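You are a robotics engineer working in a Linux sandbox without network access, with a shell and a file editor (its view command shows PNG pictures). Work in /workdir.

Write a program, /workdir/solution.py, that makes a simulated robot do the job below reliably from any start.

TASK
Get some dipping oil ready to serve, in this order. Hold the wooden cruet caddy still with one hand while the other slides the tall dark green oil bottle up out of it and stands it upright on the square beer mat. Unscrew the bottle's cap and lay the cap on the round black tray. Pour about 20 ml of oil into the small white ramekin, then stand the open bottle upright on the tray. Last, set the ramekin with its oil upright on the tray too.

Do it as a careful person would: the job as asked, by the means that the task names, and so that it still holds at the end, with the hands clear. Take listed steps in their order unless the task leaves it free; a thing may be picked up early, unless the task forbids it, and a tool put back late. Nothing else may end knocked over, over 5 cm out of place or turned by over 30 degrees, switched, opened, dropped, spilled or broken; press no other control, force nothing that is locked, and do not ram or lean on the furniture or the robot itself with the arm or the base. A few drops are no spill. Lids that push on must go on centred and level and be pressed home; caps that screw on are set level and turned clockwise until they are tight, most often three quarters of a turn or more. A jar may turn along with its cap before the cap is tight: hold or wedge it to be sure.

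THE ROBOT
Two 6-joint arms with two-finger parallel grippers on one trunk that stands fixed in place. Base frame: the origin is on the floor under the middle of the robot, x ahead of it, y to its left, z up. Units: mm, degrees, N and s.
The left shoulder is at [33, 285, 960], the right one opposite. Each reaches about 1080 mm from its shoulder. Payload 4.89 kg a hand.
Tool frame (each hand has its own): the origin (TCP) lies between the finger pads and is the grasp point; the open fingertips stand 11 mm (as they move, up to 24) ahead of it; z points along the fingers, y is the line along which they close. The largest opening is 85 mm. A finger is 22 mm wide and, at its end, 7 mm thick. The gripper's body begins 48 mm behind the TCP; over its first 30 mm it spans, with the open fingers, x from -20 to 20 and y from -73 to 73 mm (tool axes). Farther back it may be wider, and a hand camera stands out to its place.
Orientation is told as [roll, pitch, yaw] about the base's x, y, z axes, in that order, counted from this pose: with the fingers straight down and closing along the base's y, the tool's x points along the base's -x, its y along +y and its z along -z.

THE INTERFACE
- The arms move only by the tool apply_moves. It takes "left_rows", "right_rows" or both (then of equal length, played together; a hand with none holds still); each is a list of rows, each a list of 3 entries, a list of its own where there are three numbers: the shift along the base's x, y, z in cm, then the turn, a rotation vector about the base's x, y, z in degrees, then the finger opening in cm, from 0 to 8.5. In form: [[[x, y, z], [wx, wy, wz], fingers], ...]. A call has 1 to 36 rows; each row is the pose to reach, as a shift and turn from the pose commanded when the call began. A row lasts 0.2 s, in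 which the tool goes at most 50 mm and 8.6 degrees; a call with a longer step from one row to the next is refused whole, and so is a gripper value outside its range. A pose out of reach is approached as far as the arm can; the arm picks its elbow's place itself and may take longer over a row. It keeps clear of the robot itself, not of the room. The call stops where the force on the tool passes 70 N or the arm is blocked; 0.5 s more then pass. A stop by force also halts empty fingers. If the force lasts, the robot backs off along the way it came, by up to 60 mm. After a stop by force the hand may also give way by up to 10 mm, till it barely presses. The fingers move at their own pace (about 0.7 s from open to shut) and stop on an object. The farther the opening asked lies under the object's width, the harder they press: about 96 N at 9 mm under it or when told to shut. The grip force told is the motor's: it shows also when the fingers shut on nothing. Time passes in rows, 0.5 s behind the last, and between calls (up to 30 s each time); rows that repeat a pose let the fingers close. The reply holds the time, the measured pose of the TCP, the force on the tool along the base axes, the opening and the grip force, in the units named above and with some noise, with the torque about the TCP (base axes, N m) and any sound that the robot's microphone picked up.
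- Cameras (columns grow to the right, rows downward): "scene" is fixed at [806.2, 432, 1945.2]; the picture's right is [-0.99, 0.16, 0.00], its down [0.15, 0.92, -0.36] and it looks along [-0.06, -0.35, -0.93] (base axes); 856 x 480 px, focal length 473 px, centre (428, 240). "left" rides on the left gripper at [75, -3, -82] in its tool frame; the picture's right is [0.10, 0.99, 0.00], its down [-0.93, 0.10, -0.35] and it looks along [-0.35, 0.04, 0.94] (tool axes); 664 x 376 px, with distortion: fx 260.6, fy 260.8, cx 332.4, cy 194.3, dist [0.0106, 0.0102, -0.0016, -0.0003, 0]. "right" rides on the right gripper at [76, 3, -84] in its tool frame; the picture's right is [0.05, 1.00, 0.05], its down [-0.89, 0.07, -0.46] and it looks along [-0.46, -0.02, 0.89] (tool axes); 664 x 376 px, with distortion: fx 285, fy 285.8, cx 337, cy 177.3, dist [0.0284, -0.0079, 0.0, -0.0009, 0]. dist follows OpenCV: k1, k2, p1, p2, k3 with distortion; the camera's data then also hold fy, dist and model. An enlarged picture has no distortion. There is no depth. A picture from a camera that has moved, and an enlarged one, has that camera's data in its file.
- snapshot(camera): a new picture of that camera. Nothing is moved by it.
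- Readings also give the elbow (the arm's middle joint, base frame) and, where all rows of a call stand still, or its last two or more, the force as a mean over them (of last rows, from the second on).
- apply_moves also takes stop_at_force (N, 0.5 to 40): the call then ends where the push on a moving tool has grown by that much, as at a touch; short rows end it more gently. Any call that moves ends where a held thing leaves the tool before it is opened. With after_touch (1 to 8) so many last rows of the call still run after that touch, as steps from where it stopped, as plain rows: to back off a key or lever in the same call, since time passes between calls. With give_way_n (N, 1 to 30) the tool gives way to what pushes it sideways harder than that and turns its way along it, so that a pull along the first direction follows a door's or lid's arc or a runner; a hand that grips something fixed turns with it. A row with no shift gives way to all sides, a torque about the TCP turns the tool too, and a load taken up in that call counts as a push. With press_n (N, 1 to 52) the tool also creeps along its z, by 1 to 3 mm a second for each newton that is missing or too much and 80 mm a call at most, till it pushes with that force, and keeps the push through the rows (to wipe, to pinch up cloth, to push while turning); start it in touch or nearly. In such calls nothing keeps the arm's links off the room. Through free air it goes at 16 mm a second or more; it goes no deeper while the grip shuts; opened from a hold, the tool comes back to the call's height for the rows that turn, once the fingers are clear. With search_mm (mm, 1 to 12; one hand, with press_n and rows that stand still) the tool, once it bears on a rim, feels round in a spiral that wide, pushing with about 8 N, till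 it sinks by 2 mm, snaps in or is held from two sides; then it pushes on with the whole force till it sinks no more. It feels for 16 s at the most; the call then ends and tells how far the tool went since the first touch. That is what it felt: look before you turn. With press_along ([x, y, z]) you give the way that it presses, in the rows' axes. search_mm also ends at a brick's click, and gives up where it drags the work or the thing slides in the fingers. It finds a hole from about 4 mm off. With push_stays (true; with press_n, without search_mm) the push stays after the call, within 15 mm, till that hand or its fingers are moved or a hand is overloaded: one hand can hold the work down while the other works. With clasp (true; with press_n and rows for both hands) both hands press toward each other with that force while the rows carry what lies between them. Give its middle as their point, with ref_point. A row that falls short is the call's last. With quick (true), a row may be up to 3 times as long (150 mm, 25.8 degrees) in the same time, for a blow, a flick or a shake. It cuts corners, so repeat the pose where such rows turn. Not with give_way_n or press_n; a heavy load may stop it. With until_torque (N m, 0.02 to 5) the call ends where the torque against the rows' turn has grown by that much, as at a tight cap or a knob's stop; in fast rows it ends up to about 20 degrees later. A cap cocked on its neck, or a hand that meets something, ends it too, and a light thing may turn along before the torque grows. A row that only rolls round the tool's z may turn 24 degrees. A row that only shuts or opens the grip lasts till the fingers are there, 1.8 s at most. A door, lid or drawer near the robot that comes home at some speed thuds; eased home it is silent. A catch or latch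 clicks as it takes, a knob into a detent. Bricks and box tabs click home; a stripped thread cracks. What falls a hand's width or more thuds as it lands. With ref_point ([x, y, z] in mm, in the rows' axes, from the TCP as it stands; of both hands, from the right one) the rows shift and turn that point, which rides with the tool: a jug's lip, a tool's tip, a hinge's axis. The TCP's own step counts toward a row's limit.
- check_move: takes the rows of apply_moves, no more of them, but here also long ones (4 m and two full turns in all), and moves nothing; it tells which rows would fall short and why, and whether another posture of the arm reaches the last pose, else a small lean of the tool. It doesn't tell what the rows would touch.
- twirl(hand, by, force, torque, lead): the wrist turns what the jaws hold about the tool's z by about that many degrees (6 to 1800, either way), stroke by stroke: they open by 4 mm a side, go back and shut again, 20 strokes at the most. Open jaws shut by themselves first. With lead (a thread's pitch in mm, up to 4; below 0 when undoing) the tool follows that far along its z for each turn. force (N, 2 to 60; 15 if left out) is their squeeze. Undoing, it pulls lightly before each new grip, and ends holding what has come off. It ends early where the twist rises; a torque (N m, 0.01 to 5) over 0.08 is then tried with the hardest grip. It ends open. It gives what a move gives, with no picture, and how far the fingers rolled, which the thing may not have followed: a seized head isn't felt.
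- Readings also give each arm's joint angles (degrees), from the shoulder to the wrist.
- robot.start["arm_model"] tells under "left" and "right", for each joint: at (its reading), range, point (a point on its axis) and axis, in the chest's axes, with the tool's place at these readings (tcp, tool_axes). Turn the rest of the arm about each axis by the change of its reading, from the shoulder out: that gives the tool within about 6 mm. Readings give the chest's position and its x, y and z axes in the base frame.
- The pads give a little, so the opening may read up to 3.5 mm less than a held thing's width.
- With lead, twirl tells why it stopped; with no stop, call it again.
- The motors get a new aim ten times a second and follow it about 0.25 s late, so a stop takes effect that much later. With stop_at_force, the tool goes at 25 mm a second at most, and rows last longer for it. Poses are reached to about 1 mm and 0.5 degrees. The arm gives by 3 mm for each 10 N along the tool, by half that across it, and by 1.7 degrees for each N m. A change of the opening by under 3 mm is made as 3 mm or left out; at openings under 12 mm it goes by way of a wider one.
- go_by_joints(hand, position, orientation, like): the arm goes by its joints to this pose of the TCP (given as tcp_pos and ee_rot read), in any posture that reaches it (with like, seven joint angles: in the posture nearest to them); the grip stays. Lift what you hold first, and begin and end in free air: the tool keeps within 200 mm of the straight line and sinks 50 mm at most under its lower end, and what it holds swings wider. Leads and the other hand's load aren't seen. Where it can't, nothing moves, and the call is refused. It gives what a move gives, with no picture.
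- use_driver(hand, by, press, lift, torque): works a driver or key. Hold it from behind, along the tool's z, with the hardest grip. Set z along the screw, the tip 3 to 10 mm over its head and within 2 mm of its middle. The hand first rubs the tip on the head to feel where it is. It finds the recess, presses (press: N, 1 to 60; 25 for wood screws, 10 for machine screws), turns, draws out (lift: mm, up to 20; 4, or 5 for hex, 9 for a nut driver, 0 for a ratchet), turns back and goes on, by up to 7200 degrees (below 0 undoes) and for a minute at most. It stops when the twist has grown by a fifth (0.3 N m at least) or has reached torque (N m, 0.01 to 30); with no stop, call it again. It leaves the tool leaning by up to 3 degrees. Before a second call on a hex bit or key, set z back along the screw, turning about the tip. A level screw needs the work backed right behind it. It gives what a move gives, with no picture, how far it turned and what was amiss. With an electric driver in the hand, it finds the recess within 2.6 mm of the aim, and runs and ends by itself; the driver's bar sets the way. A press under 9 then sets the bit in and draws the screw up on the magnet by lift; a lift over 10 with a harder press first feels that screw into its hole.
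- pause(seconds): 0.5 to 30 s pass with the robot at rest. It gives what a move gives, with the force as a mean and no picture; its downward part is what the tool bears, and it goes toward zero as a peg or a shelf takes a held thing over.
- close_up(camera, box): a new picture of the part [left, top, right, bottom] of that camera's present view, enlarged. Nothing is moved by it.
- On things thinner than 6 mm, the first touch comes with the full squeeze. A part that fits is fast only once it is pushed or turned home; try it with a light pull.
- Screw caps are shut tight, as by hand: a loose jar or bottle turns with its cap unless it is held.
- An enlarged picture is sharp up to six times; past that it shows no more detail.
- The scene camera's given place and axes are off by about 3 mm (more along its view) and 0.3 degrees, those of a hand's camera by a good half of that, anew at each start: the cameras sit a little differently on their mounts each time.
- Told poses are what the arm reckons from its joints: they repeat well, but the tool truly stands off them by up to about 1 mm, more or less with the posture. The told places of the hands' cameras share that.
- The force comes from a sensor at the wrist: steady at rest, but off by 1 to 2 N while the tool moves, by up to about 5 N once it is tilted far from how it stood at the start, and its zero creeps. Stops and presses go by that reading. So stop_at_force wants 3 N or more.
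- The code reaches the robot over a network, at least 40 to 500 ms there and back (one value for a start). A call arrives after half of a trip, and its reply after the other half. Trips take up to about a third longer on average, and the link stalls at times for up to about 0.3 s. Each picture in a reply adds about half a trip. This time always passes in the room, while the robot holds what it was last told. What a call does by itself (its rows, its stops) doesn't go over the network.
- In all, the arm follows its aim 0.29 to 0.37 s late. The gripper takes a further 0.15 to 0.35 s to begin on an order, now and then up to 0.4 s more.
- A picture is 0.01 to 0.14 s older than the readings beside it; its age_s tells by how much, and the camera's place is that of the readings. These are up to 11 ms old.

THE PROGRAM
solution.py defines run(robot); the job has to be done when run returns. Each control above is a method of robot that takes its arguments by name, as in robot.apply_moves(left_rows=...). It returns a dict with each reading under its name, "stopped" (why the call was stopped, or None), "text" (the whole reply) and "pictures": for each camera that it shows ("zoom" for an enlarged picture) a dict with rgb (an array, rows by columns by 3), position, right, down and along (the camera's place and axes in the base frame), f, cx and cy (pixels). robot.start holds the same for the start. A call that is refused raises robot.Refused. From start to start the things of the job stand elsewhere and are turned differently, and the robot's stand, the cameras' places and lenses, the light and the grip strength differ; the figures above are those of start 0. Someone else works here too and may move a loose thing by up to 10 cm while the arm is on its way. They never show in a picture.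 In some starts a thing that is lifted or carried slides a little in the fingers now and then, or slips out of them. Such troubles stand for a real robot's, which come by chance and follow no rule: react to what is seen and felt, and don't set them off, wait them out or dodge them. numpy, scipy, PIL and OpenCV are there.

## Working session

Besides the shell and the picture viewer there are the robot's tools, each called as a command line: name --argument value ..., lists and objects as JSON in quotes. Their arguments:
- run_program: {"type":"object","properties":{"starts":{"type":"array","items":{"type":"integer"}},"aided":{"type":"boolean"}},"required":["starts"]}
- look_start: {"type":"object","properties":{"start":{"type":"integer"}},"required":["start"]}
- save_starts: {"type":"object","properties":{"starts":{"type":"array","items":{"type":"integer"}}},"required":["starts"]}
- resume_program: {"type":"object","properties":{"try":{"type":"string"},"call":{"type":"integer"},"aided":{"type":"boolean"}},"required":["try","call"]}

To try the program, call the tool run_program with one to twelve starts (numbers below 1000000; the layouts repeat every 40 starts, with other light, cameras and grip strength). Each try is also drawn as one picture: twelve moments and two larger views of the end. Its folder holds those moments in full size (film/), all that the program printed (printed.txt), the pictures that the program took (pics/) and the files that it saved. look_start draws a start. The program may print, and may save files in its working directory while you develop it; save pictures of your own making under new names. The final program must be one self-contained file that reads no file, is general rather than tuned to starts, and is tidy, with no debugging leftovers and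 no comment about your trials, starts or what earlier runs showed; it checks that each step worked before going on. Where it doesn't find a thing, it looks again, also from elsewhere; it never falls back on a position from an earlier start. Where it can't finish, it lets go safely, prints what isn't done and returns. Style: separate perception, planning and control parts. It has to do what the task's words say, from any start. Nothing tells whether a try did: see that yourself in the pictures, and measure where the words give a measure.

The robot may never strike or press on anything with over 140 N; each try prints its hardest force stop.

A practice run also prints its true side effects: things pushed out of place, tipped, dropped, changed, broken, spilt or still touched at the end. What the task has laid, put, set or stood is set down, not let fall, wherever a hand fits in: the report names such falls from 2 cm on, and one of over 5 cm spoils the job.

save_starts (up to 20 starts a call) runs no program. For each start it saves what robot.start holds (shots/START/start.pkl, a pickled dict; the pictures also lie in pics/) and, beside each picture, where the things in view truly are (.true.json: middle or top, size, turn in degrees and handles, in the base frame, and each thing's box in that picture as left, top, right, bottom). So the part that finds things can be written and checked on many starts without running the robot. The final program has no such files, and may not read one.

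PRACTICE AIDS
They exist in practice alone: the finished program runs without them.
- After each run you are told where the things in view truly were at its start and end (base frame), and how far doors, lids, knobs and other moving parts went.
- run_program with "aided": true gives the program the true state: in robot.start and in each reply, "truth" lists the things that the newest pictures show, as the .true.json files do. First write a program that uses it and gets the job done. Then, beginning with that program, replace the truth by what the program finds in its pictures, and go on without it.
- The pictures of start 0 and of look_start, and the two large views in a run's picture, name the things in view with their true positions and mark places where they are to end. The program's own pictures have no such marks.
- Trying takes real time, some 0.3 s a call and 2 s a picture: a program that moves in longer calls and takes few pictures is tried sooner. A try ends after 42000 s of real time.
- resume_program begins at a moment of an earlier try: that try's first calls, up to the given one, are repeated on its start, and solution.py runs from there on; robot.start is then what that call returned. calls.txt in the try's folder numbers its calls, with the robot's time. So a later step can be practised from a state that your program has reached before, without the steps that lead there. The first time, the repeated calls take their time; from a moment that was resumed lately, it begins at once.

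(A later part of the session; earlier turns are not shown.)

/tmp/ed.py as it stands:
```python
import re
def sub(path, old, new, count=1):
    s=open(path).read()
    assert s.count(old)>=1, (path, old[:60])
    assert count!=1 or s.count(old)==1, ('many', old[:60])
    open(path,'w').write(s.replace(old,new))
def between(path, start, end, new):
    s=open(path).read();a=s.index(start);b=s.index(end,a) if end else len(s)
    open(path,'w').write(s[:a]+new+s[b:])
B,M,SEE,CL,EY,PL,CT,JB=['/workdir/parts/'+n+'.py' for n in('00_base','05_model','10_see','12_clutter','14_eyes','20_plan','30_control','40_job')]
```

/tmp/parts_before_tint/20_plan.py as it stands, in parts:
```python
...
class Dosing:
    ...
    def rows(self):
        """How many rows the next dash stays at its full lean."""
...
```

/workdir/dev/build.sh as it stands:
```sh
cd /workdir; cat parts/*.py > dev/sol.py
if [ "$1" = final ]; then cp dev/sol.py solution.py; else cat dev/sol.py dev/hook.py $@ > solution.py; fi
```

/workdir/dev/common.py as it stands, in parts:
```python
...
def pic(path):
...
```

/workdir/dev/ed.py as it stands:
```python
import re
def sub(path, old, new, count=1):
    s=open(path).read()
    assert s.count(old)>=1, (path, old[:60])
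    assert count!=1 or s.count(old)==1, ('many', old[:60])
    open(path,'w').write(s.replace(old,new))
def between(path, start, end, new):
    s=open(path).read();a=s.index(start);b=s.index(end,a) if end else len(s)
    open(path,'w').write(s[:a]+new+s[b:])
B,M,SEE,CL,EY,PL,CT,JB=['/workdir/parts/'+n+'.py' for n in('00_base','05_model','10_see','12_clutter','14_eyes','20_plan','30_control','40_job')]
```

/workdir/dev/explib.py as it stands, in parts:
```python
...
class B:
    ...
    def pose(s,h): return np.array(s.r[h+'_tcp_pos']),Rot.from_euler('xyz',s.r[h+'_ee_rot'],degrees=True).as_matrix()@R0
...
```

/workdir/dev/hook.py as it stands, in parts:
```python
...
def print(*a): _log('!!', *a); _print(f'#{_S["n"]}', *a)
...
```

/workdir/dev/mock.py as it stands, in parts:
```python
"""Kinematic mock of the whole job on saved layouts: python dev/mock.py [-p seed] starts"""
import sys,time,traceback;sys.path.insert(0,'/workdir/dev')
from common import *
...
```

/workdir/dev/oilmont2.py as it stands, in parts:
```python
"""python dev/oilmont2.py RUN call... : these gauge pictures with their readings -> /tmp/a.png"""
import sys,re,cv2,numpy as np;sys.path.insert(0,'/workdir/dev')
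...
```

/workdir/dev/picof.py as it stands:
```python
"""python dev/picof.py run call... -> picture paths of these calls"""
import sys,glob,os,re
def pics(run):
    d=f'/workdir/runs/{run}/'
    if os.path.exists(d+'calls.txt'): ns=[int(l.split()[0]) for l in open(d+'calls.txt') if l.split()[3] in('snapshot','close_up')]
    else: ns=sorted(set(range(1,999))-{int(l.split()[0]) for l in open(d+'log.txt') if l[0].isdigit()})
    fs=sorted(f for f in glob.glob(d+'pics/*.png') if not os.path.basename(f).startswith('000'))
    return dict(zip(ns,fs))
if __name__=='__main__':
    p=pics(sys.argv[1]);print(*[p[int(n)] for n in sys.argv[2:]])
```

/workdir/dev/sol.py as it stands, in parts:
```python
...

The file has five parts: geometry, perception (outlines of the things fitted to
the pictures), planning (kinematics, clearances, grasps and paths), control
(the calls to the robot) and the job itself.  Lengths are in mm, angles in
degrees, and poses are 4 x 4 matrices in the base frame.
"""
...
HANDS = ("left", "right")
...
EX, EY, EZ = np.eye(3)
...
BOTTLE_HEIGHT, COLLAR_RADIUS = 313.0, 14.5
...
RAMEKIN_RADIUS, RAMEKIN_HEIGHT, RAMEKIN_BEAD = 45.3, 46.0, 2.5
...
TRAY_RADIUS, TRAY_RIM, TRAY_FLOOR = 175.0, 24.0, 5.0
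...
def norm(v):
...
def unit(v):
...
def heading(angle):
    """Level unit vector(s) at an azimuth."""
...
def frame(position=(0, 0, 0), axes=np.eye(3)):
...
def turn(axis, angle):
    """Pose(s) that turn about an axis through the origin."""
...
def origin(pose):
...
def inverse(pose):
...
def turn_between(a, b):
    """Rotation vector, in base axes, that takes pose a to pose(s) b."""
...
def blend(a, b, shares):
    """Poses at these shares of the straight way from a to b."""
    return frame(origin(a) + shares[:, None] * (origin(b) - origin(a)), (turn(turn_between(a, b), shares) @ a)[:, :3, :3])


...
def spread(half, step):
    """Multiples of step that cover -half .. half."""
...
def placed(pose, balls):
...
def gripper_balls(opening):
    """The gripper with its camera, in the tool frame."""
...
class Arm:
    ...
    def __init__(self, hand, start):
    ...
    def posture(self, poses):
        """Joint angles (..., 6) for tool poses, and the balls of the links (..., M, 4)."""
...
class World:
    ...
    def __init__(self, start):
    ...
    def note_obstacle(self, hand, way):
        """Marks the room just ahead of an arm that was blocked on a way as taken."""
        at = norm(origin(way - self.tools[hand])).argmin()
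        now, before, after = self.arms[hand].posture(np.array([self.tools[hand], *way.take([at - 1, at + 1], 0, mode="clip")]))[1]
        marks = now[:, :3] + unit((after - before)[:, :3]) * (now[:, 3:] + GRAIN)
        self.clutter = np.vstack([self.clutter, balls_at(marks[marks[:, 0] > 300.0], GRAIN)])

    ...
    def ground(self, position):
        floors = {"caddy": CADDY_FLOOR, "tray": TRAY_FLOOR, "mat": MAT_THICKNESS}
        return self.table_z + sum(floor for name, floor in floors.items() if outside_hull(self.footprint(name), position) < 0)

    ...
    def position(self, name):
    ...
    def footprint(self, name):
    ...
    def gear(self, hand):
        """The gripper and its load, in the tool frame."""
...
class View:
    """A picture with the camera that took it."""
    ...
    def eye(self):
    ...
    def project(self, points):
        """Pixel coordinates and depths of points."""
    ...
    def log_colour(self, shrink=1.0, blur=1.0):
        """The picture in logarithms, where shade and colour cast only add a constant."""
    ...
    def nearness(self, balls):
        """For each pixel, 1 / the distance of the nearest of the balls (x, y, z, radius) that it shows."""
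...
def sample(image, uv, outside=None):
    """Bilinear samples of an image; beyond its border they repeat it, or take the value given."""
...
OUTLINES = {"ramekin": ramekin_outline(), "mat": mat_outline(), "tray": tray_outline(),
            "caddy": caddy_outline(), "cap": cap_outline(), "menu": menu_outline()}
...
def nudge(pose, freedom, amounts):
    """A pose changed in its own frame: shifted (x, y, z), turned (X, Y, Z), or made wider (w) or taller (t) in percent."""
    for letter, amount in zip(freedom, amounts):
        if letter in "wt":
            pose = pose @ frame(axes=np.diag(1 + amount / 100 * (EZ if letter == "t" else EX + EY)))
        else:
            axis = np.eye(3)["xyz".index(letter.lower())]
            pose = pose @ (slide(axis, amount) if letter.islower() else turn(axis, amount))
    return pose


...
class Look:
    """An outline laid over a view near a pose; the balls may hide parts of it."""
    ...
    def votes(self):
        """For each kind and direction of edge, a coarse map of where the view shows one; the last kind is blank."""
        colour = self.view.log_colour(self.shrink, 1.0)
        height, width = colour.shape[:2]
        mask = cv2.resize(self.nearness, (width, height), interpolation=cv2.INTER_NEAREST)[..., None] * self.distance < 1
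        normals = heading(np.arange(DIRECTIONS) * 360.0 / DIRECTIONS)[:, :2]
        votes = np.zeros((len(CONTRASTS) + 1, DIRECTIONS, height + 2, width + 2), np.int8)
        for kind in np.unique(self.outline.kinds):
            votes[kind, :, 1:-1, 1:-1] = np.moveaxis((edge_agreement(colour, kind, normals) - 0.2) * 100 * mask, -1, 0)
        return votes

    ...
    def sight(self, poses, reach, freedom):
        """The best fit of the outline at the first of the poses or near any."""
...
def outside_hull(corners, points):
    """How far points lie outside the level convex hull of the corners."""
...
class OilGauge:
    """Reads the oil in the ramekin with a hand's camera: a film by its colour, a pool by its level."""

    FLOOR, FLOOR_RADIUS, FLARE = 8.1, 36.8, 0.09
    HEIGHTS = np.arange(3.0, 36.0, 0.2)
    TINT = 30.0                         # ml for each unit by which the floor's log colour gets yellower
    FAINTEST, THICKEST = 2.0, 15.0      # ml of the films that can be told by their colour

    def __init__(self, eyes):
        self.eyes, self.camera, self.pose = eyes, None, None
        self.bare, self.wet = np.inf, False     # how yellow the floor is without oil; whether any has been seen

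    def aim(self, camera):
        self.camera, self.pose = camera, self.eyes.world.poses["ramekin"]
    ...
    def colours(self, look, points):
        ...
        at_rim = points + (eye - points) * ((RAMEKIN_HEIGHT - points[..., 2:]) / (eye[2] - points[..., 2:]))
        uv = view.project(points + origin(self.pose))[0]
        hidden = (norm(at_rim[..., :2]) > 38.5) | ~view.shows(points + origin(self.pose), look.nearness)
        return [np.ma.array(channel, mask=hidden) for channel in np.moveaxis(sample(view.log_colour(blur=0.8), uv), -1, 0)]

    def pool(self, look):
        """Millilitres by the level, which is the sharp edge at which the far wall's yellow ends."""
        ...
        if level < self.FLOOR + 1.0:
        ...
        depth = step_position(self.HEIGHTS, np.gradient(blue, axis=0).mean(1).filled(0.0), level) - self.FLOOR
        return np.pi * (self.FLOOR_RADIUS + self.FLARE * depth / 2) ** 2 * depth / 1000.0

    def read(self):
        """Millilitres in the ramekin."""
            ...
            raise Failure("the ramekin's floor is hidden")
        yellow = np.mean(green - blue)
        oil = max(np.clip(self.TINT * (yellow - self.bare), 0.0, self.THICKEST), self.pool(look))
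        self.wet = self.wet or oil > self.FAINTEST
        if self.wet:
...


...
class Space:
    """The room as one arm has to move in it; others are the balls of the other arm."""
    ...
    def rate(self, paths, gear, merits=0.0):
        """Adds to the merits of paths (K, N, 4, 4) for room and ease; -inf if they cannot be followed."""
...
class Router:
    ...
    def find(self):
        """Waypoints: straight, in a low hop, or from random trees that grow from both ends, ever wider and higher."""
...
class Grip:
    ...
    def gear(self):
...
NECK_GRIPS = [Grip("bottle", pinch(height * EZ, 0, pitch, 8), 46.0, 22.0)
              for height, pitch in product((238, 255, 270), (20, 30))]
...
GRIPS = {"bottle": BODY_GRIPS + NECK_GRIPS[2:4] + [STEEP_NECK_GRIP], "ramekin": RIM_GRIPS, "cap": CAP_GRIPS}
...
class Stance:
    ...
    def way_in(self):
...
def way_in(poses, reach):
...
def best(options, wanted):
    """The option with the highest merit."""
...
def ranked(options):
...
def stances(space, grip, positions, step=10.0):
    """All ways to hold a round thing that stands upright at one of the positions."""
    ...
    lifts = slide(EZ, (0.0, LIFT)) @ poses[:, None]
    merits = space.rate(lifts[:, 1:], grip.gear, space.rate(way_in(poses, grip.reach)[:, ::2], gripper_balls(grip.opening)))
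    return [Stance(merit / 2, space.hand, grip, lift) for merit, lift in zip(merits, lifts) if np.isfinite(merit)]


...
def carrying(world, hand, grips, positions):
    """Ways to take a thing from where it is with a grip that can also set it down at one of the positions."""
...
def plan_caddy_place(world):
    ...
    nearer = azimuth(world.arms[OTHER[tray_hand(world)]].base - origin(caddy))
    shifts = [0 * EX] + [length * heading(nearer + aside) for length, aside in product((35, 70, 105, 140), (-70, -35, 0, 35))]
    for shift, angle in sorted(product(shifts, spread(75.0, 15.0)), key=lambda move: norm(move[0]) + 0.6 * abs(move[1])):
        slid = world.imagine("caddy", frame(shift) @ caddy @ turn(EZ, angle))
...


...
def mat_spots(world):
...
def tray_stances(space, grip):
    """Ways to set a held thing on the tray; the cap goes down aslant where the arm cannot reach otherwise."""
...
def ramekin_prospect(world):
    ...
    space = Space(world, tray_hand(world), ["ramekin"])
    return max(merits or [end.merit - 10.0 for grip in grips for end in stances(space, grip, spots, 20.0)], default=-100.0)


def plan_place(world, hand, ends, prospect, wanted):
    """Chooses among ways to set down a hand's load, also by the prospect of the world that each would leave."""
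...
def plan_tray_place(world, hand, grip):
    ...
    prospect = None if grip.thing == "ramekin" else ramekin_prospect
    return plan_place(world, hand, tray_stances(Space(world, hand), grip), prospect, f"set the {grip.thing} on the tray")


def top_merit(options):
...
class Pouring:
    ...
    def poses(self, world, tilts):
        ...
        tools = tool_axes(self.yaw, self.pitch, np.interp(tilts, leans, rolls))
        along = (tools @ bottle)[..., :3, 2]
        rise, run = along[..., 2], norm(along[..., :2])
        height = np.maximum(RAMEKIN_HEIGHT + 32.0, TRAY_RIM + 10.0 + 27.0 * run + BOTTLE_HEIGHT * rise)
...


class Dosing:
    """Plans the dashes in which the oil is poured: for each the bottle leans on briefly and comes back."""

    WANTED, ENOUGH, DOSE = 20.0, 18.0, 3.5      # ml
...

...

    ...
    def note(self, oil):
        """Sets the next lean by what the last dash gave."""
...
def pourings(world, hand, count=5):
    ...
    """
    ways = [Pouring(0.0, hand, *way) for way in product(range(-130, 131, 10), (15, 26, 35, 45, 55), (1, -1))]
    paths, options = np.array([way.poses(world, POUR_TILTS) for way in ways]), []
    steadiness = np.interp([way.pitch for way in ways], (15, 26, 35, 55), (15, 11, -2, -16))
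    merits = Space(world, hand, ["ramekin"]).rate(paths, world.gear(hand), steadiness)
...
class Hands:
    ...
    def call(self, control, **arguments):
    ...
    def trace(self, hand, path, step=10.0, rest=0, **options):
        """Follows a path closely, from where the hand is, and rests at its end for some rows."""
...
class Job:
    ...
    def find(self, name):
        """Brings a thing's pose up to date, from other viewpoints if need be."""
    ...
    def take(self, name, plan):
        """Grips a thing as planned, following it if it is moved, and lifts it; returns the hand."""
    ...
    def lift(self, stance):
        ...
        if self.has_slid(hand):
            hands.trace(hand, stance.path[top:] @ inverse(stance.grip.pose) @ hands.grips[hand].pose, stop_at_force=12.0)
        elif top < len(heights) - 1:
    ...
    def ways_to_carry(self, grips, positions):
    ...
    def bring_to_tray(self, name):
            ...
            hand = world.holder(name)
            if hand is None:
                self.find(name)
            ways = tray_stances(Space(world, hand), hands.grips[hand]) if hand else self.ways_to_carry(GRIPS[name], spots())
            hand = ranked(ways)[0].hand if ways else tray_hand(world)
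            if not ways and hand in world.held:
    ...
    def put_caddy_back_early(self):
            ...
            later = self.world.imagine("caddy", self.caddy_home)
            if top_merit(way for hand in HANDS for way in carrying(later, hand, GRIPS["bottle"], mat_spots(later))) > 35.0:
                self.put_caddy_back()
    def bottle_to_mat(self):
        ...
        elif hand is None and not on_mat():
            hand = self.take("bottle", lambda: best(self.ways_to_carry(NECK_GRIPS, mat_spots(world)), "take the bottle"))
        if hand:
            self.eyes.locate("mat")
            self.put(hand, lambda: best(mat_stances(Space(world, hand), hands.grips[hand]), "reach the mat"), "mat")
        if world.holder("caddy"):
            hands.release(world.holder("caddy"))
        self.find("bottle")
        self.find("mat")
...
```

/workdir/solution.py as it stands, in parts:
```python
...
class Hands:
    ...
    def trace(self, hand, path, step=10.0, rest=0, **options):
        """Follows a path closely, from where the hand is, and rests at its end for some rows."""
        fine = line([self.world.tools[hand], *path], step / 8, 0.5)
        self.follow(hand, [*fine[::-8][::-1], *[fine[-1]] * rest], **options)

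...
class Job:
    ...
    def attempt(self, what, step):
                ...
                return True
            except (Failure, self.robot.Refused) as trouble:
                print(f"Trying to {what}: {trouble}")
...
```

```bash
cd /workdir && cat > /tmp/e.py <<'E'
import sys;sys.path.insert(0,'/workdir/dev')
from ed import *
sub(B,'''    return frame(origin(a) + shares[:, None] * (origin(b) - origin(a)), (turn(turn_between(a, b), shares) @ a)[:, :3, :3])''',
'''    turned = turn(turn_between(a, b), shares) @ a
    return frame(origin(a) + shares[:, None] * (origin(b) - origin(a)), turned[:, :3, :3])''')
sub(B,'''The file has five parts: geometry, perception (outlines of the things fitted to
the pictures), planning (kinematics, clearances, grasps and paths), control
(the calls to the robot) and the job itself.  Lengths are in mm, angles in
degrees, and poses are 4 x 4 matrices in the base frame.''','''The file has six parts: geometry, models of the robot and the things, perception
(outlines fitted to the pictures), planning (clearances, grasps, paths and the
pour), control (the calls to the robot) and the job itself.  Lengths are in mm,
angles in degrees, and poses are 4 x 4 matrices in the base frame.''')
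sub(M,'''        now, before, after = self.arms[hand].posture(np.array([self.tools[hand], *way.take([at - 1, at + 1], 0, mode="clip")]))[1]''',
'''        poses = np.array([self.tools[hand], *way.take([at - 1, at + 1], 0, mode="clip")])
        now, before, after = self.arms[hand].posture(poses)[1]''')
sub(M,'''        return self.table_z + sum(floor for name, floor in floors.items() if outside_hull(self.footprint(name), position) < 0)''',
'''        return self.table_z + sum(floors[name] for name in floors if outside_hull(self.footprint(name), position) < 0)''')
sub(SEE,'''A pose changed in its own frame: shifted (x, y, z), turned (X, Y, Z), or made wider (w) or taller (t) in percent.''',
'''A pose changed in its own frame: shifted (x, y, z), turned (X, Y, Z), wider (w) or taller (t) in percent.''')
sub(SEE,'''        mask = cv2.resize(self.nearness, (width, height), interpolation=cv2.INTER_NEAREST)[..., None] * self.distance < 1''',
'''        nearness = cv2.resize(self.nearness, (width, height), interpolation=cv2.INTER_NEAREST)
        mask = nearness[..., None] * self.distance < 1''')
sub(EY,'''        uv = view.project(points + origin(self.pose))[0]
''','''        colour = sample(view.log_colour(blur=0.8), view.project(points + origin(self.pose))[0])
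''')
sub(EY,'np.moveaxis(sample(view.log_colour(blur=0.8), uv), -1, 0)]','np.moveaxis(colour, -1, 0)]')
sub(PL,'''    merits = space.rate(lifts[:, 1:], grip.gear, space.rate(way_in(poses, grip.reach)[:, ::2], gripper_balls(grip.opening)))''',
'''    merits = space.rate(way_in(poses, grip.reach)[:, ::2], gripper_balls(grip.opening))
    merits = space.rate(lifts[:, 1:], grip.gear, merits)''')
sub(PL,'''    shifts = [0 * EX] + [length * heading(nearer + aside) for length, aside in product((35, 70, 105, 140), (-70, -35, 0, 35))]
    for shift, angle in sorted(product(shifts, spread(75.0, 15.0)), key=lambda move: norm(move[0]) + 0.6 * abs(move[1])):''',
'''    shifts = [length * heading(nearer + aside) for length, aside in product((35, 70, 105, 140), (-70, -35, 0, 35))]
    moves = product([0 * EX] + shifts, spread(75.0, 15.0))
    for shift, angle in sorted(moves, key=lambda move: norm(move[0]) + 0.6 * abs(move[1])):''')
sub(PL,'''    return max(merits or [end.merit - 10.0 for grip in grips for end in stances(space, grip, spots, 20.0)], default=-100.0)''',
'''    merits = merits or [end.merit - 10.0 for grip in grips for end in stances(space, grip, spots, 20.0)]
    return max(merits, default=-100.0)''')
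sub(PL,'''    return plan_place(world, hand, tray_stances(Space(world, hand), grip), prospect, f"set the {grip.thing} on the tray")''',
'''    ends = tray_stances(Space(world, hand), grip)
    return plan_place(world, hand, ends, prospect, f"set the {grip.thing} on the tray")''')
sub(JB,'''            hands.trace(hand, stance.path[top:] @ inverse(stance.grip.pose) @ hands.grips[hand].pose, stop_at_force=12.0)''',
'''            change = inverse(stance.grip.pose) @ hands.grips[hand].pose
            hands.trace(hand, stance.path[top:] @ change, stop_at_force=12.0)''')
sub(JB,'''            if hand is None:
                self.find(name)
            ways = tray_stances(Space(world, hand), hands.grips[hand]) if hand else self.ways_to_carry(GRIPS[name], spots())
''','''            if hand:
                ways = tray_stances(Space(world, hand), hands.grips[hand])
            else:
                self.find(name)
                ways = self.ways_to_carry(GRIPS[name], spots())
''')
sub(JB,'''            if top_merit(way for hand in HANDS for way in carrying(later, hand, GRIPS["bottle"], mat_spots(later))) > 35.0:''',
'''            ways = (way for hand in HANDS for way in carrying(later, hand, GRIPS["bottle"], mat_spots(later)))
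            if top_merit(ways) > 35.0:''')
sub(JB,'''            hand = self.take("bottle", lambda: best(self.ways_to_carry(NECK_GRIPS, mat_spots(world)), "take the bottle"))''',
'''            hand = self.take("bottle", lambda: best(self.ways_to_carry(NECK_GRIPS, mat_spots(world)), "reach the mat"))''')
E
python /tmp/e.py; sh dev/build.sh; awk 'length>120{print FILENAME":"FNR": "$0}' parts/*.py; grep -n "rest=\|, rest" parts/*.py; grep -n "trace(" parts/*.py | cut -c1-150;  timeout 560 sh dev/mockall.sh $(seq 0 39) | cut -c1-260
```

```text
parts/30_control.py:61:    def trace(self, hand, path, step=10.0, rest=0, **options):
parts/30_control.py:61:    def trace(self, hand, path, step=10.0, rest=0, **options):
parts/30_control.py:91:        self.trace(stance.hand, stance.way_in[::6], 5.0, stop_at_force=force)
parts/30_control.py:129:        self.trace(hand, [self.world.tools[hand] @ slide(EZ, -grip.reach)], 14.0)
parts/40_job.py:154:            hands.trace(hand, stance.path[1:top + 1])
parts/40_job.py:157:            hands.trace(hand, stance.path[top:] @ change, stop_at_force=12.0)
parts/40_job.py:159:            hands.trace(hand, stance.path[top + 1:])
parts/40_job.py:175:                hands.trace(hand, frame(shift) @ stance.path[-1:])
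parts/40_job.py:345:        hands.trace(opener, [slide(EZ, 45.0) @ world.tools[opener]], 8.0)
parts/40_job.py:380:        self.hands.trace(pouring.hand, pouring.poses(self.world, tilts), 20.0)
10 cpu13 L+cad m45 lean0 R+bot R- R+bot L- !! right hand finds no clear way watch(246,41,-145) R- L+ram L-
1 troubled, 0 failed of 40
```

```bash
cd /workdir && cat > /tmp/e.py <<'E'
import sys;sys.path.insert(0,'/workdir/dev')
from ed import *
sub(CT,'step=10.0, rest=0, **options','step=10.0, **options')
sub(CT,'from where the hand is, and rests at its end for some rows.','from where the hand is.')
sub(CT,'[*fine[::-8][::-1], *[fine[-1]] * rest]','fine[::-8][::-1]')
sub(JB,'except (Failure, self.robot.Refused) as','except (Failure, self.robot.Refused, ValueError) as')
E
python /tmp/e.py; sh dev/build.sh final; sh dev/mockall.sh 3 7 | cut -c1-200; grep -c "DEV HOOK" solution.py; wc -l solution.py; mkdir -p keep; cp solution.py keep/final_v1.py
```

```text
0 troubled, 0 failed of 2
0
2390 solution.py
```

run_program --starts '[254,255,256,257,258,259]'

```text
start 254: the program ran to its end; ended at 488 s after 358 calls; force stops 0; side effects: none; picture: runs/037_start254/film.png
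truly, at the start (base frame, mm): cruet caddy middle [773.0, 76.0, 929.0], turned 161.0 degrees; tall oil bottle middle [808.0, 73.0, 900.0], turned 124.0 degrees; beer mat middle [904.0, -240.0, 737.0], turned -35.0 degrees; round tray middle [837.0, 427.0, 748.0], turned -20.0 degrees; ramekin middle [971.0, 29.0, 759.0], turned 114.0 degrees; lid middle [808.0, 73.0, 1049.0], turned 124.0 degrees
truly, at the end (base frame, mm): cruet caddy middle [773.0, 77.0, 929.0], turned 161.0 degrees; tall oil bottle middle [920.0, 475.0, 897.0], turned 50.0 degrees; beer mat middle [904.0, -240.0, 737.0], turned -35.0 degrees; round tray middle [837.0, 427.0, 748.0], turned -20.0 degrees; ramekin middle [885.0, 366.0, 763.0], turned -162.0 degrees
truly, parts that move: menu right panel turns from 172 (shut) to 0 (open) degrees: 43 at the start, 43 to 43 on the way, 43 at the end; menu left panel turns from 172 (shut) to 0 (open) degrees: 41 at the start, 41 to 41 on the way, 41 at the end
Trying to lay the cap on the tray: the bottle has slid so far that it has to be gripped anew
Done, with about 32 ml of oil in the ramekin.

start 255: the program ran to its end; ended at 569 s after 309 calls; force stops 0; side effects: none; picture: runs/037_start255/film.png
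truly, at the start (base frame, mm): cruet caddy middle [943.0, 53.0, 942.0], turned 111.0 degrees; tall oil bottle middle [969.0, 15.0, 914.0], turned -5.0 degrees; beer mat middle [735.0, -397.0, 751.0], turned -158.0 degrees; round tray middle [817.0, 459.0, 762.0], turned -21.0 degrees; ramekin middle [759.0, -212.0, 773.0], turned -56.0 degrees
truly, at the end (base frame, mm): cruet caddy middle [943.0, 53.0, 942.0], turned 111.0 degrees; tall oil bottle middle [726.0, 403.0, 910.0], turned -1.0 degrees; beer mat middle [735.0, -397.0, 751.0], turned -158.0 degrees; round tray middle [817.0, 459.0, 762.0], turned -21.0 degrees; ramekin middle [856.0, 434.0, 777.0], turned -39.0 degrees
truly, parts that move: menu right panel turns from 172 (shut) to 0 (open) degrees: 43 at the start, 43 to 43 on the way, 43 at the end; menu left panel turns from 172 (shut) to 0 (open) degrees: 41 at the start, 41 to 41 on the way, 41 at the end
Done, with about 18 ml of oil in the ramekin.

start 256: the program ran to its end; ended at 562 s after 338 calls; force stops 0; side effects: none; picture: runs/037_start256/film.png
truly, at the start (base frame, mm): cruet caddy middle [826.0, 109.0, 932.0], turned 74.0 degrees; tall oil bottle middle [819.0, 73.0, 904.0], turned 173.0 degrees; beer mat middle [943.0, -231.0, 740.0], turned 87.0 degrees; round tray middle [720.0, 547.0, 752.0], turned -169.0 degrees; ramekin middle [652.0, 56.0, 762.0], turned -138.0 degrees
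truly, at the end (base frame, mm): cruet caddy middle [826.0, 109.0, 932.0], turned 74.0 degrees; tall oil bottle middle [633.0, 495.0, 900.0], turned 165.0 degrees; beer mat middle [943.0, -231.0, 740.0], turned 87.0 degrees; round tray middle [720.0, 547.0, 752.0], turned -169.0 degrees; ramekin middle [726.0, 580.0, 767.0], turned -111.0 degrees
truly, parts that move: menu left panel turns from 172 (shut) to 0 (open) degrees: 41 at the start, 41 to 41 on the way, 41 at the end; menu right panel turns from 172 (shut) to 0 (open) degrees: 43 at the start, 43 to 43 on the way, 43 at the end
Trying to pour the oil: the bottle has slid in the fingers, or the ramekin has been moved
Done, with about 19 ml of oil in the ramekin.

start 257: the program ran to its end; ended at 472 s after 316 calls; force stops 0; side effects: none; picture: runs/037_start257/film.png
truly, at the start (base frame, mm): cruet caddy middle [909.0, 0.0, 931.0], turned 153.0 degrees; tall oil bottle middle [944.0, -32.0, 902.0], turned -107.0 degrees; beer mat middle [955.0, -360.0, 739.0], turned 34.0 degrees; round tray middle [753.0, 408.0, 751.0], turned -91.0 degrees; ramekin middle [817.0, -208.0, 761.0], turned 30.0 degrees
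truly, at the end (base frame, mm): cruet caddy middle [909.0, 0.0, 931.0], turned 153.0 degrees; tall oil bottle middle [652.0, 349.0, 899.0], turned -134.0 degrees; beer mat middle [955.0, -360.0, 739.0], turned 34.0 degrees; round tray middle [753.0, 408.0, 751.0], turned -91.0 degrees; ramekin middle [799.0, 385.0, 765.0], turned -2.0 degrees
truly, parts that move: menu left panel turns from 172 (shut) to 0 (open) degrees: 41 at the start, 41 to 41 on the way, 41 at the end; menu right panel turns from 172 (shut) to 0 (open) degrees: 43 at the start, 43 to 43 on the way, 43 at the end
Done, with about 20 ml of oil in the ramekin.

start 258: the program ran to its end; ended at 600 s after 322 calls; force stops 0; side effects: none; picture: runs/037_start258/film.png
truly, at the start (base frame, mm): cruet caddy middle [1012.0, 30.0, 937.0], turned 13.0 degrees; tall oil bottle middle [979.0, 17.0, 909.0], turned 103.0 degrees; beer mat middle [1082.0, -174.0, 745.0], turned -176.0 degrees; round tray middle [796.0, 405.0, 757.0], turned -131.0 degrees; ramekin middle [818.0, -230.0, 767.0], turned 126.0 degrees
truly, at the end (base frame, mm): cruet caddy middle [1012.0, 30.0, 937.0], turned 13.0 degrees; tall oil bottle middle [691.0, 348.0, 905.0], turned 112.0 degrees; beer mat middle [1082.0, -174.0, 745.0], turned -176.0 degrees; round tray middle [796.0, 405.0, 757.0], turned -131.0 degrees; ramekin middle [833.0, 383.0, 772.0], turned 122.0 degrees
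truly, parts that move: menu right panel turns from 172 (shut) to 0 (open) degrees: 43 at the start, 43 to 43 on the way, 43 at the end; menu left panel turns from 172 (shut) to 0 (open) degrees: 41 at the start, 41 to 41 on the way, 41 at the end
Done, with about 18 ml of oil in the ramekin.

start 259: the program ran to its end; ended at 542 s after 354 calls; force stops 0; side effects: none; picture: runs/037_start259/film.png
truly, at the start (base frame, mm): cruet caddy middle [938.0, 214.0, 946.0], turned -16.0 degrees; tall oil bottle middle [900.0, 217.0, 918.0], turned -150.0 degrees; beer mat middle [888.0, -283.0, 754.0], turned -102.0 degrees; round tray middle [748.0, 593.0, 766.0], turned -20.0 degrees; ramekin middle [734.0, -211.0, 776.0], turned 31.0 degrees; lid middle [900.0, 217.0, 1067.0], turned -150.0 degrees
truly, at the end (base frame, mm): cruet caddy middle [939.0, 214.0, 946.0], turned -15.0 degrees; tall oil bottle middle [819.0, 506.0, 914.0], turned -115.0 degrees; beer mat middle [888.0, -283.0, 754.0], turned -102.0 degrees; round tray middle [748.0, 593.0, 766.0], turned -20.0 degrees; ramekin middle [686.0, 517.0, 780.0], turned 126.0 degrees
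truly, parts that move: menu right panel turns from 172 (shut) to 0 (open) degrees: 43 at the start, 43 to 43 on the way, 43 at the end; menu left panel turns from 172 (shut) to 0 (open) degrees: 41 at the start, 41 to 41 on the way, 41 at the end
Done, with about 26 ml of oil in the ramekin.
```

```bash
cd /workdir; cat > dev/t31.py <<'E'
"""dash series of a run without log: python dev/t31.py RUN..."""
import sys,re;sys.path.insert(0,'/workdir/dev')
from common import *
from picof import pics
import sol as S
for run in sys.argv[1:]:
    C=[l.split() for l in open(f'runs/{run}/calls.txt')];P=pics(run)
    calls=[int(b[0]) for a,b in zip(C,C[1:]) if a[3]=='pause' and b[3]=='close_up']
    v=S.View('x',pic(P[calls[-1]][:-4]));d=v.pose[:3,:3]@np.r_[(v.size/2-v.centre)/v.focal,1];fits=[]
    for z in range(725,765,5):
        p=S.frame(v.eye+d*(z+25-v.eye[2])/d[2]-25*S.EZ);fits.append(S.Look(v,S.OUTLINES['ramekin'],p,S.NO_BALLS).sight(p[None],16,'xyz'))
    p=S.ranked(fits)[0].pose
    class E:
        class world: poses={'ramekin':p}
        def screens(s,*a): return S.NO_BALLS
        def close_up(s,*a): return S.View('x',pic(P[k][:-4]))
    g=S.OilGauge(E());g.aim('x');out=[];D=S.Dosing()
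    for k in calls:
        try: o=g.read()
        except S.Failure: out.append('?');continue
        if o: out.append(f'#{k} {D.tilt:.2f}:{o:.1f}')
        D.note(o)
    print(run,S.origin(p).round(),len(calls),*out)
E
python dev/t31.py 037_start25{4,5,6,7,8,9}
```

```text
037_start254 [971.  30. 733.] 17 #250 94.89:10.1 #255 94.45:14.0 #260 94.60:32.6
037_start255 [ 758. -211.  751.] 17 #207 93.69:4.9 #212 93.74:7.4 #217 94.00:15.6 #222 93.74:17.5
037_start256 [654.  54. 742.] 18 #245 94.89:3.8 #250 95.04:9.3 #255 95.03:15.4 #260 94.96:19.1
037_start257 [ 818. -210.  739.] 19 #215 94.89:4.2 #220 95.00:7.0 #225 95.25:13.5 #230 95.14:16.4 #235 95.37:20.4
037_start258 [ 816. -229.  749.] 17 #220 92.49:2.4 #225 92.77:6.3 #230 92.91:8.9 #235 93.17:12.0 #240 93.37:18.2
037_start259 [ 735. -212.  753.] 19 #225 93.69:5.3 #230 93.70:9.1 #235 93.85:14.9 #240 93.81:15.0 #245 94.30:15.0 #250 94.80:25.9
```

```bash
cd /workdir && cat > dev/oilmont3.py <<'E'
"""python dev/oilmont3.py RUN:call... : whole gauge pictures -> /tmp/a.png"""
import sys,re,cv2,numpy as np;sys.path.insert(0,'/workdir/dev')
from picof import pics
ims=[]
for a in sys.argv[1:]:
    run,n=a.split(':');im=cv2.imread(pics(run)[int(n)])[::-1,::-1];im=cv2.resize(im,(400,400));cv2.putText(im,f'{run[-3:]} #{n}',(3,18),0,.6,(0,255,255),2);ims.append(im)
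while len(ims)%4: ims.append(0*ims[0])
cv2.imwrite('/tmp/a.png',np.vstack([np.hstack(ims[i:i+4]) for i in range(0,len(ims),4)]))
E
python dev/oilmont3.py 037_start254:{245,250,255,260} 037_start259:{235,240,245,250}; awk '$1>=240&&$1<=268' runs/037_start254/calls.txt | tr '\n' ';'; echo; awk '$1>=230&&$1<=258' runs/037_start259/calls.txt | tr '\n' ';'
```

```text
240 330.1 s close_up;241 330.2 s close_up;242 330.4 s snapshot;243 333.9 s apply_moves;244 335.9 s pause;245 336.0 s close_up;246 336.2 s close_up;247 336.4 s snapshot;248 339.9 s apply_moves;249 342.0 s pause;250 342.1 s close_up;251 342.2 s close_up;252 342.4 s snapshot;253 345.7 s apply_moves;254 354.3 s pause;255 354.5 s close_up;256 354.6 s close_up;257 354.8 s snapshot;258 358.3 s apply_moves;259 366.9 s pause;260 367.0 s close_up;261 370.8 s apply_moves;262 370.9 s close_up;263 371.0 s snapshot;264 372.3 s close_up;265 372.5 s close_up;266 372.7 s close_up;267 376.7 s apply_moves;268 378.8 s apply_moves;
230 348.0 s close_up;231 348.3 s close_up;232 348.6 s snapshot;233 352.3 s apply_moves;234 360.9 s pause;235 361.1 s close_up;236 361.4 s close_up;237 361.7 s snapshot;238 365.4 s apply_moves;239 374.1 s pause;240 374.2 s close_up;241 374.6 s close_up;242 374.8 s snapshot;243 378.5 s apply_moves;244 387.2 s pause;245 387.4 s close_up;246 387.7 s close_up;247 387.9 s snapshot;248 391.7 s apply_moves;249 400.4 s pause;250 400.5 s close_up;251 404.5 s apply_moves;252 404.6 s close_up;253 404.9 s snapshot;254 406.2 s close_up;255 406.6 s close_up;256 413.6 s apply_moves;257 416.0 s apply_moves;258 416.2 s snapshot;
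```

View /tmp/a.png

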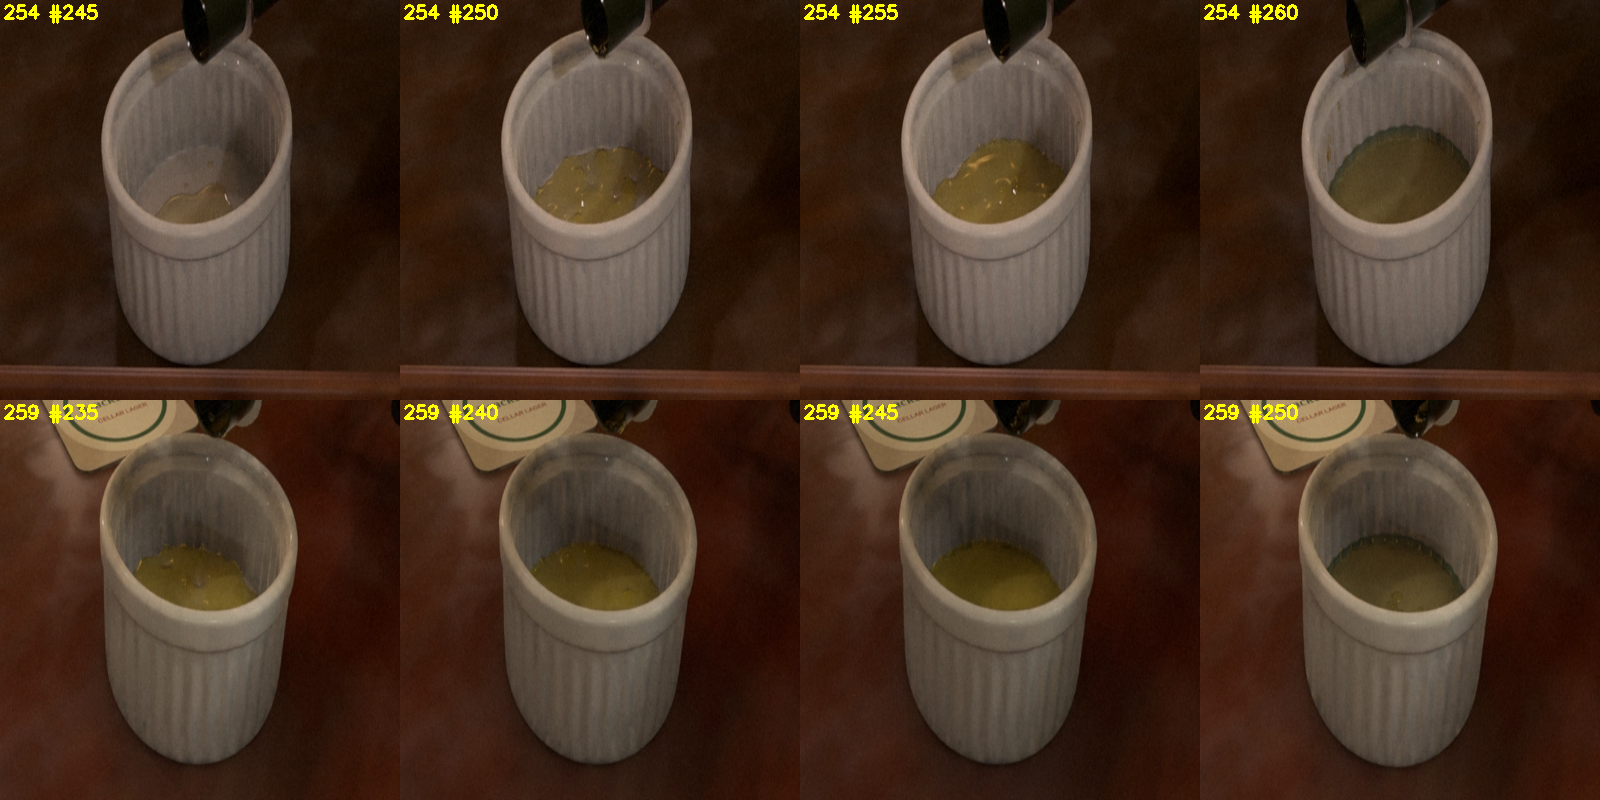

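```bash
cd /workdir
sed -i "s/if o: out.append(f'#{k} {D.tilt:.2f}:{o:.1f}')/g.THICKEST=99;t=g.read();del g.THICKEST\n        if o: out.append(f'#{k} {D.tilt:.2f}:{o:.1f}(L{g.pool(g.look()):.1f} T{t:.1f})')/" dev/t31.py && python dev/t31.py 037_start25{4,5,6,7,8,9} 036_start2{01,02,03,06,10,12} | cut -c1-250; cat dev/t27.py; python - <<'E'
import cv2,numpy as np
ims=[cv2.resize(cv2.imread(f'/workdir/runs/{r}/pics/005_scene.png'),(642,360)) for r in ['037_start254','037_start255','037_start256','037_start257','037_start258','037_start259','036_start201','036_start202','036_start210']]
cv2.imwrite('/tmp/a.png',np.vstack([np.hstack(ims[i:i+3]) for i in (0,3,6)]))
E
```

```text
037_start254 [971.  30. 733.] 17 #250 94.89:9.5(L0.0 T9.5) #255 94.51:13.4(L11.5 T13.4) #260 94.65:32.6(L32.6 T32.6)
037_start255 [ 758. -211.  751.] 17 #207 93.69:4.9(L0.0 T4.9) #212 93.74:7.4(L0.0 T7.4) #217 94.00:15.6(L15.6 T15.6) #222 93.74:17.6(L17.5 T17.6)
037_start256 [654.  54. 742.] 18 #245 94.89:3.8(L0.0 T3.8) #250 95.04:9.3(L6.5 T9.3) #255 95.03:15.4(L15.4 T15.4) #260 94.96:19.2(L19.2 T19.2)
037_start257 [ 818. -210.  739.] 19 #215 94.89:4.3(L0.0 T4.3) #220 95.00:7.0(L-1.7 T7.0) #225 95.25:13.5(L11.2 T13.5) #230 95.14:16.3(L16.3 T16.3) #235 95.38:20.4(L20.4 T20.3)
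037_start258 [ 816. -229.  749.] 17 #220 92.49:2.4(L0.0 T2.4) #225 92.77:6.3(L0.0 T6.3) #230 92.91:8.9(L0.0 T8.9) #235 93.17:12.0(L12.0 T12.0) #240 93.38:18.1(L18.0 T18.0)
037_start259 [ 735. -212.  753.] 19 #225 93.69:5.3(L0.0 T5.3) #230 93.70:9.1(L0.0 T9.1) #235 93.85:14.9(L3.4 T14.9) #240 93.81:15.0(L10.1 T17.6) #245 94.30:15.0(L13.6 T21.1) #250 94.80:25.9(L25.9 T25.9)
036_start201 [ 725. -243.  752.] 17 #199 93.69:6.9(L0.0 T6.9) #204 93.55:12.5(L10.1 T12.5) #209 93.53:15.8(L15.8 T15.9) #214 93.72:22.3(L22.3 T22.3)
036_start202 [ 698. -229.  739.] 17 #219 94.89:6.5(L0.0 T6.5) #224 94.79:13.8(L11.2 T13.8) #229 94.61:18.3(L18.3 T18.3)
036_start203 [755.  35. 745.] 17 #206 93.69:3.1(L0.0 T3.1) #211 93.91:9.6(L0.0 T9.6) #216 93.80:15.0(L10.7 T15.9) #221 93.80:18.1(L18.1 T18.1)
036_start206 [ 801. -227.  737.] 17 #230 93.69:4.5(L0.0 T4.5) #235 93.78:14.4(L11.0 T14.4) #240 93.36:16.1(L16.0 T16.0) #245 93.70:20.2(L20.2 T20.1)
036_start210 [ 654. -338.  743.] 17 #219 93.69:2.9(L0.0 T2.9) #224 93.92:9.1(L0.0 T9.1) #229 93.85:15.7(L15.8 T15.7) #234 93.74:19.1(L19.1 T19.1)
036_start212 [ 692. -255.  738.] 18 #227 93.69:4.1(L0.0 T4.1) #232 93.81:6.3(L0.0 T6.3) #237 94.11:11.9(L7.8 T11.9) #242 94.09:15.9(L15.8 T15.7) #247 94.22:20.5(L20.4 T20.5)
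"""pour choices on the saved layouts"""
import sys;sys.path.insert(0,'/workdir/dev')
from mock import *
out=[]
for s in map(int,sys.argv[1:]):
    W=make_world(S.World(load(s%40)[0]),s);h=S.OTHER[S.tray_hand(W)];W.poses['bottle']=S.frame(W.position('mat'));W.held[h]='bottle',S.BODY_GRIPS[0].pose;W.openings[h]=54.
    t=time.time();o=S.ranked(S.pourings(W,h))
    if not o: out.append(f'{s}:none');continue
    p=o[0];c=S.Space(W,h,['ramekin']);P=p.poses(W,S.POUR_TILTS);v,m=S.plan_watch(W,p);r=S.origin(v@W.arms[S.OTHER[h]].mount)-W.position('ramekin')
    out.append(f'{s}:p{p.pitch} y{p.yaw} c{c.clearance(P,W.gear(h))[0].min():.0f} l{c.leeway(P):.0f} w{S.norm(r):.0f}')
print(' | '.join(out))
```

View /workdir/runs/037_start254/film.png

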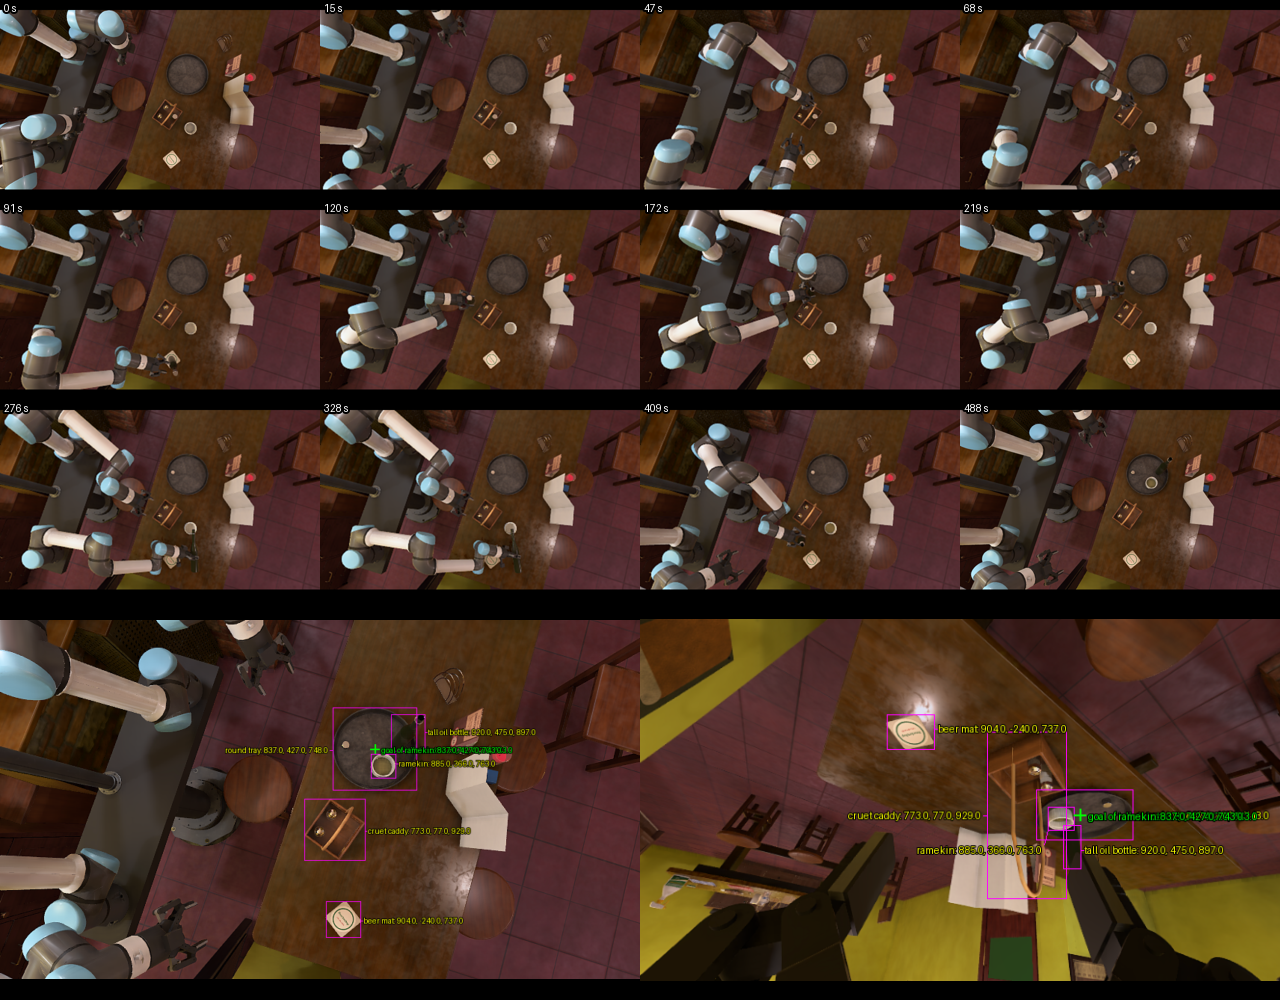

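```bash
cd /workdir && (python dev/t27.py $(seq 0 19) > /tmp/o1 & python dev/t27.py $(seq 20 39) > /tmp/o2; wait); cat /tmp/o1 /tmp/o2 | grep -oE '[0-9]+:(p[0-9]+|none)' | tr '\n' ' '; echo; cat > /tmp/e.py <<'E'
import sys;sys.path.insert(0,'/workdir/dev')
from ed import *
between(EY,'    TINT = 30.0','\n    def __init__(self, eyes):\n        self.eyes, self.camera','''    TINT = 28.0         # ml for each unit by which the floor's log colour gets yellower
    FAINTEST = 2.0      # ml that can be told from a change in the light
    SHALLOWEST = 8.0    # ml that show a level
    UNSETTLED = 6.0     # ml by which the level of oil that has not come to rest may read too low
''')
sub(EY,'''        yellow = np.mean(green - blue)
        oil = max(np.clip(self.TINT * (yellow - self.bare), 0.0, self.THICKEST), self.pool(look))
''','''        yellow, pool = np.mean(green - blue), self.pool(look)
        oil = np.clip(self.TINT * (yellow - self.bare), pool, max(pool, self.SHALLOWEST) + self.UNSETTLED)
''')
sub(EY,'** 2 * depth / 1000.0','** 2 * max(depth, 0.0) / 1000.0')
between(PL,'        along = (tools @ bottle)[..., :3, 2]\n','\n\nclass Dosing','''        along, gear = (tools @ bottle)[..., :3, 2], placed(tools, world.gear(self.hand))
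        mouth = origin(tools @ bottle) + BOTTLE_HEIGHT * along
        height = np.maximum(RAMEKIN_HEIGHT + 32.0, TRAY_RIM + 7.0 + mouth[..., 2] - (gear @ (0, 0, 1, -1)).min(-1))
        over_ramekin = world.position("ramekin") + height[..., None] * EZ - 7.0 * unit(along * (1, 1, 0))
        return frame(over_ramekin - mouth) @ tools
''')
sub(PL,'(15, 26, 35, 45, 55), (1, -1))]','(0, 8, 16, 26, 40, 55), (1, -1))]')
sub(PL,'(15, 26, 35, 55), (15, 11, -2, -16))','(0, 8, 26, 55), (20, 16, -4, -20))')
E
python /tmp/e.py; sh dev/build.sh;  (python dev/t27.py $(seq 0 19) > /tmp/o1 & python dev/t27.py $(seq 20 39) > /tmp/o2; wait); cat /tmp/o1 /tmp/o2 | fold -w 200
```

```text
0:p15 1:p15 2:p26 3:p26 4:p26 5:p26 6:p26 7:p26 8:p26 9:none 10:p15 11:p26 12:p26 13:p15 14:p26 15:p15 16:p26 17:p26 18:p26 19:p26 20:p15 21:p26 22:p26 23:p26 24:p26 25:p15 26:p15 27:p26 28:p26 29:p26 30:p15 31:p26 32:p26 33:p15 34:p15 35:p26 36:p26 37:p15 38:p15 39:p26 
0:p0 y130 c28 l23 w335 | 1:p0 y110 c28 l21 w335 | 2:p0 y100 c28 l10 w335 | 3:p0 y130 c28 l18 w245 | 4:p8 y-100 c28 l3 w585 | 5:p8 y-120 c28 l6 w585 | 6:p0 y110 c28 l18 w585 | 7:p0 y-110 c28 l5 w585 | 
8:p0 y130 c28 l2 w336 | 9:none | 10:p0 y100 c28 l11 w335 | 11:p0 y130 c28 l7 w245 | 12:p0 y100 c28 l13 w335 | 13:p0 y130 c28 l23 w335 | 14:p26 y0 c16 l6 w586 | 15:p0 y110 c28 l18 w335 | 16:p0 y130 c28
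 l14 w336 | 17:p0 y120 c28 l23 w335 | 18:p0 y100 c28 l8 w335 | 19:p0 y-110 c28 l7 w585
20:p0 y120 c28 l13 w335 | 21:p0 y110 c28 l14 w335 | 22:p26 y60 c16 l30 w446 | 23:p0 y130 c28 l11 w245 | 24:p26 y20 c16 l41 w585 | 25:p0 y120 c28 l21 w335 | 26:p0 y130 c28 l23 w336 | 27:p0 y-110 c28 l6
 w585 | 28:p8 y120 c28 l1 w245 | 29:p8 y-80 c28 l5 w445 | 30:p0 y100 c28 l22 w335 | 31:p0 y130 c28 l11 w336 | 32:p0 y130 c28 l19 w245 | 33:p0 y130 c28 l21 w336 | 34:p0 y120 c28 l23 w335 | 35:p0 y130 c
28 l14 w245 | 36:p0 y-90 c28 l11 w445 | 37:p0 y130 c28 l20 w336 | 38:p0 y130 c28 l23 w335 | 39:p0 y130 c28 l14 w245
```

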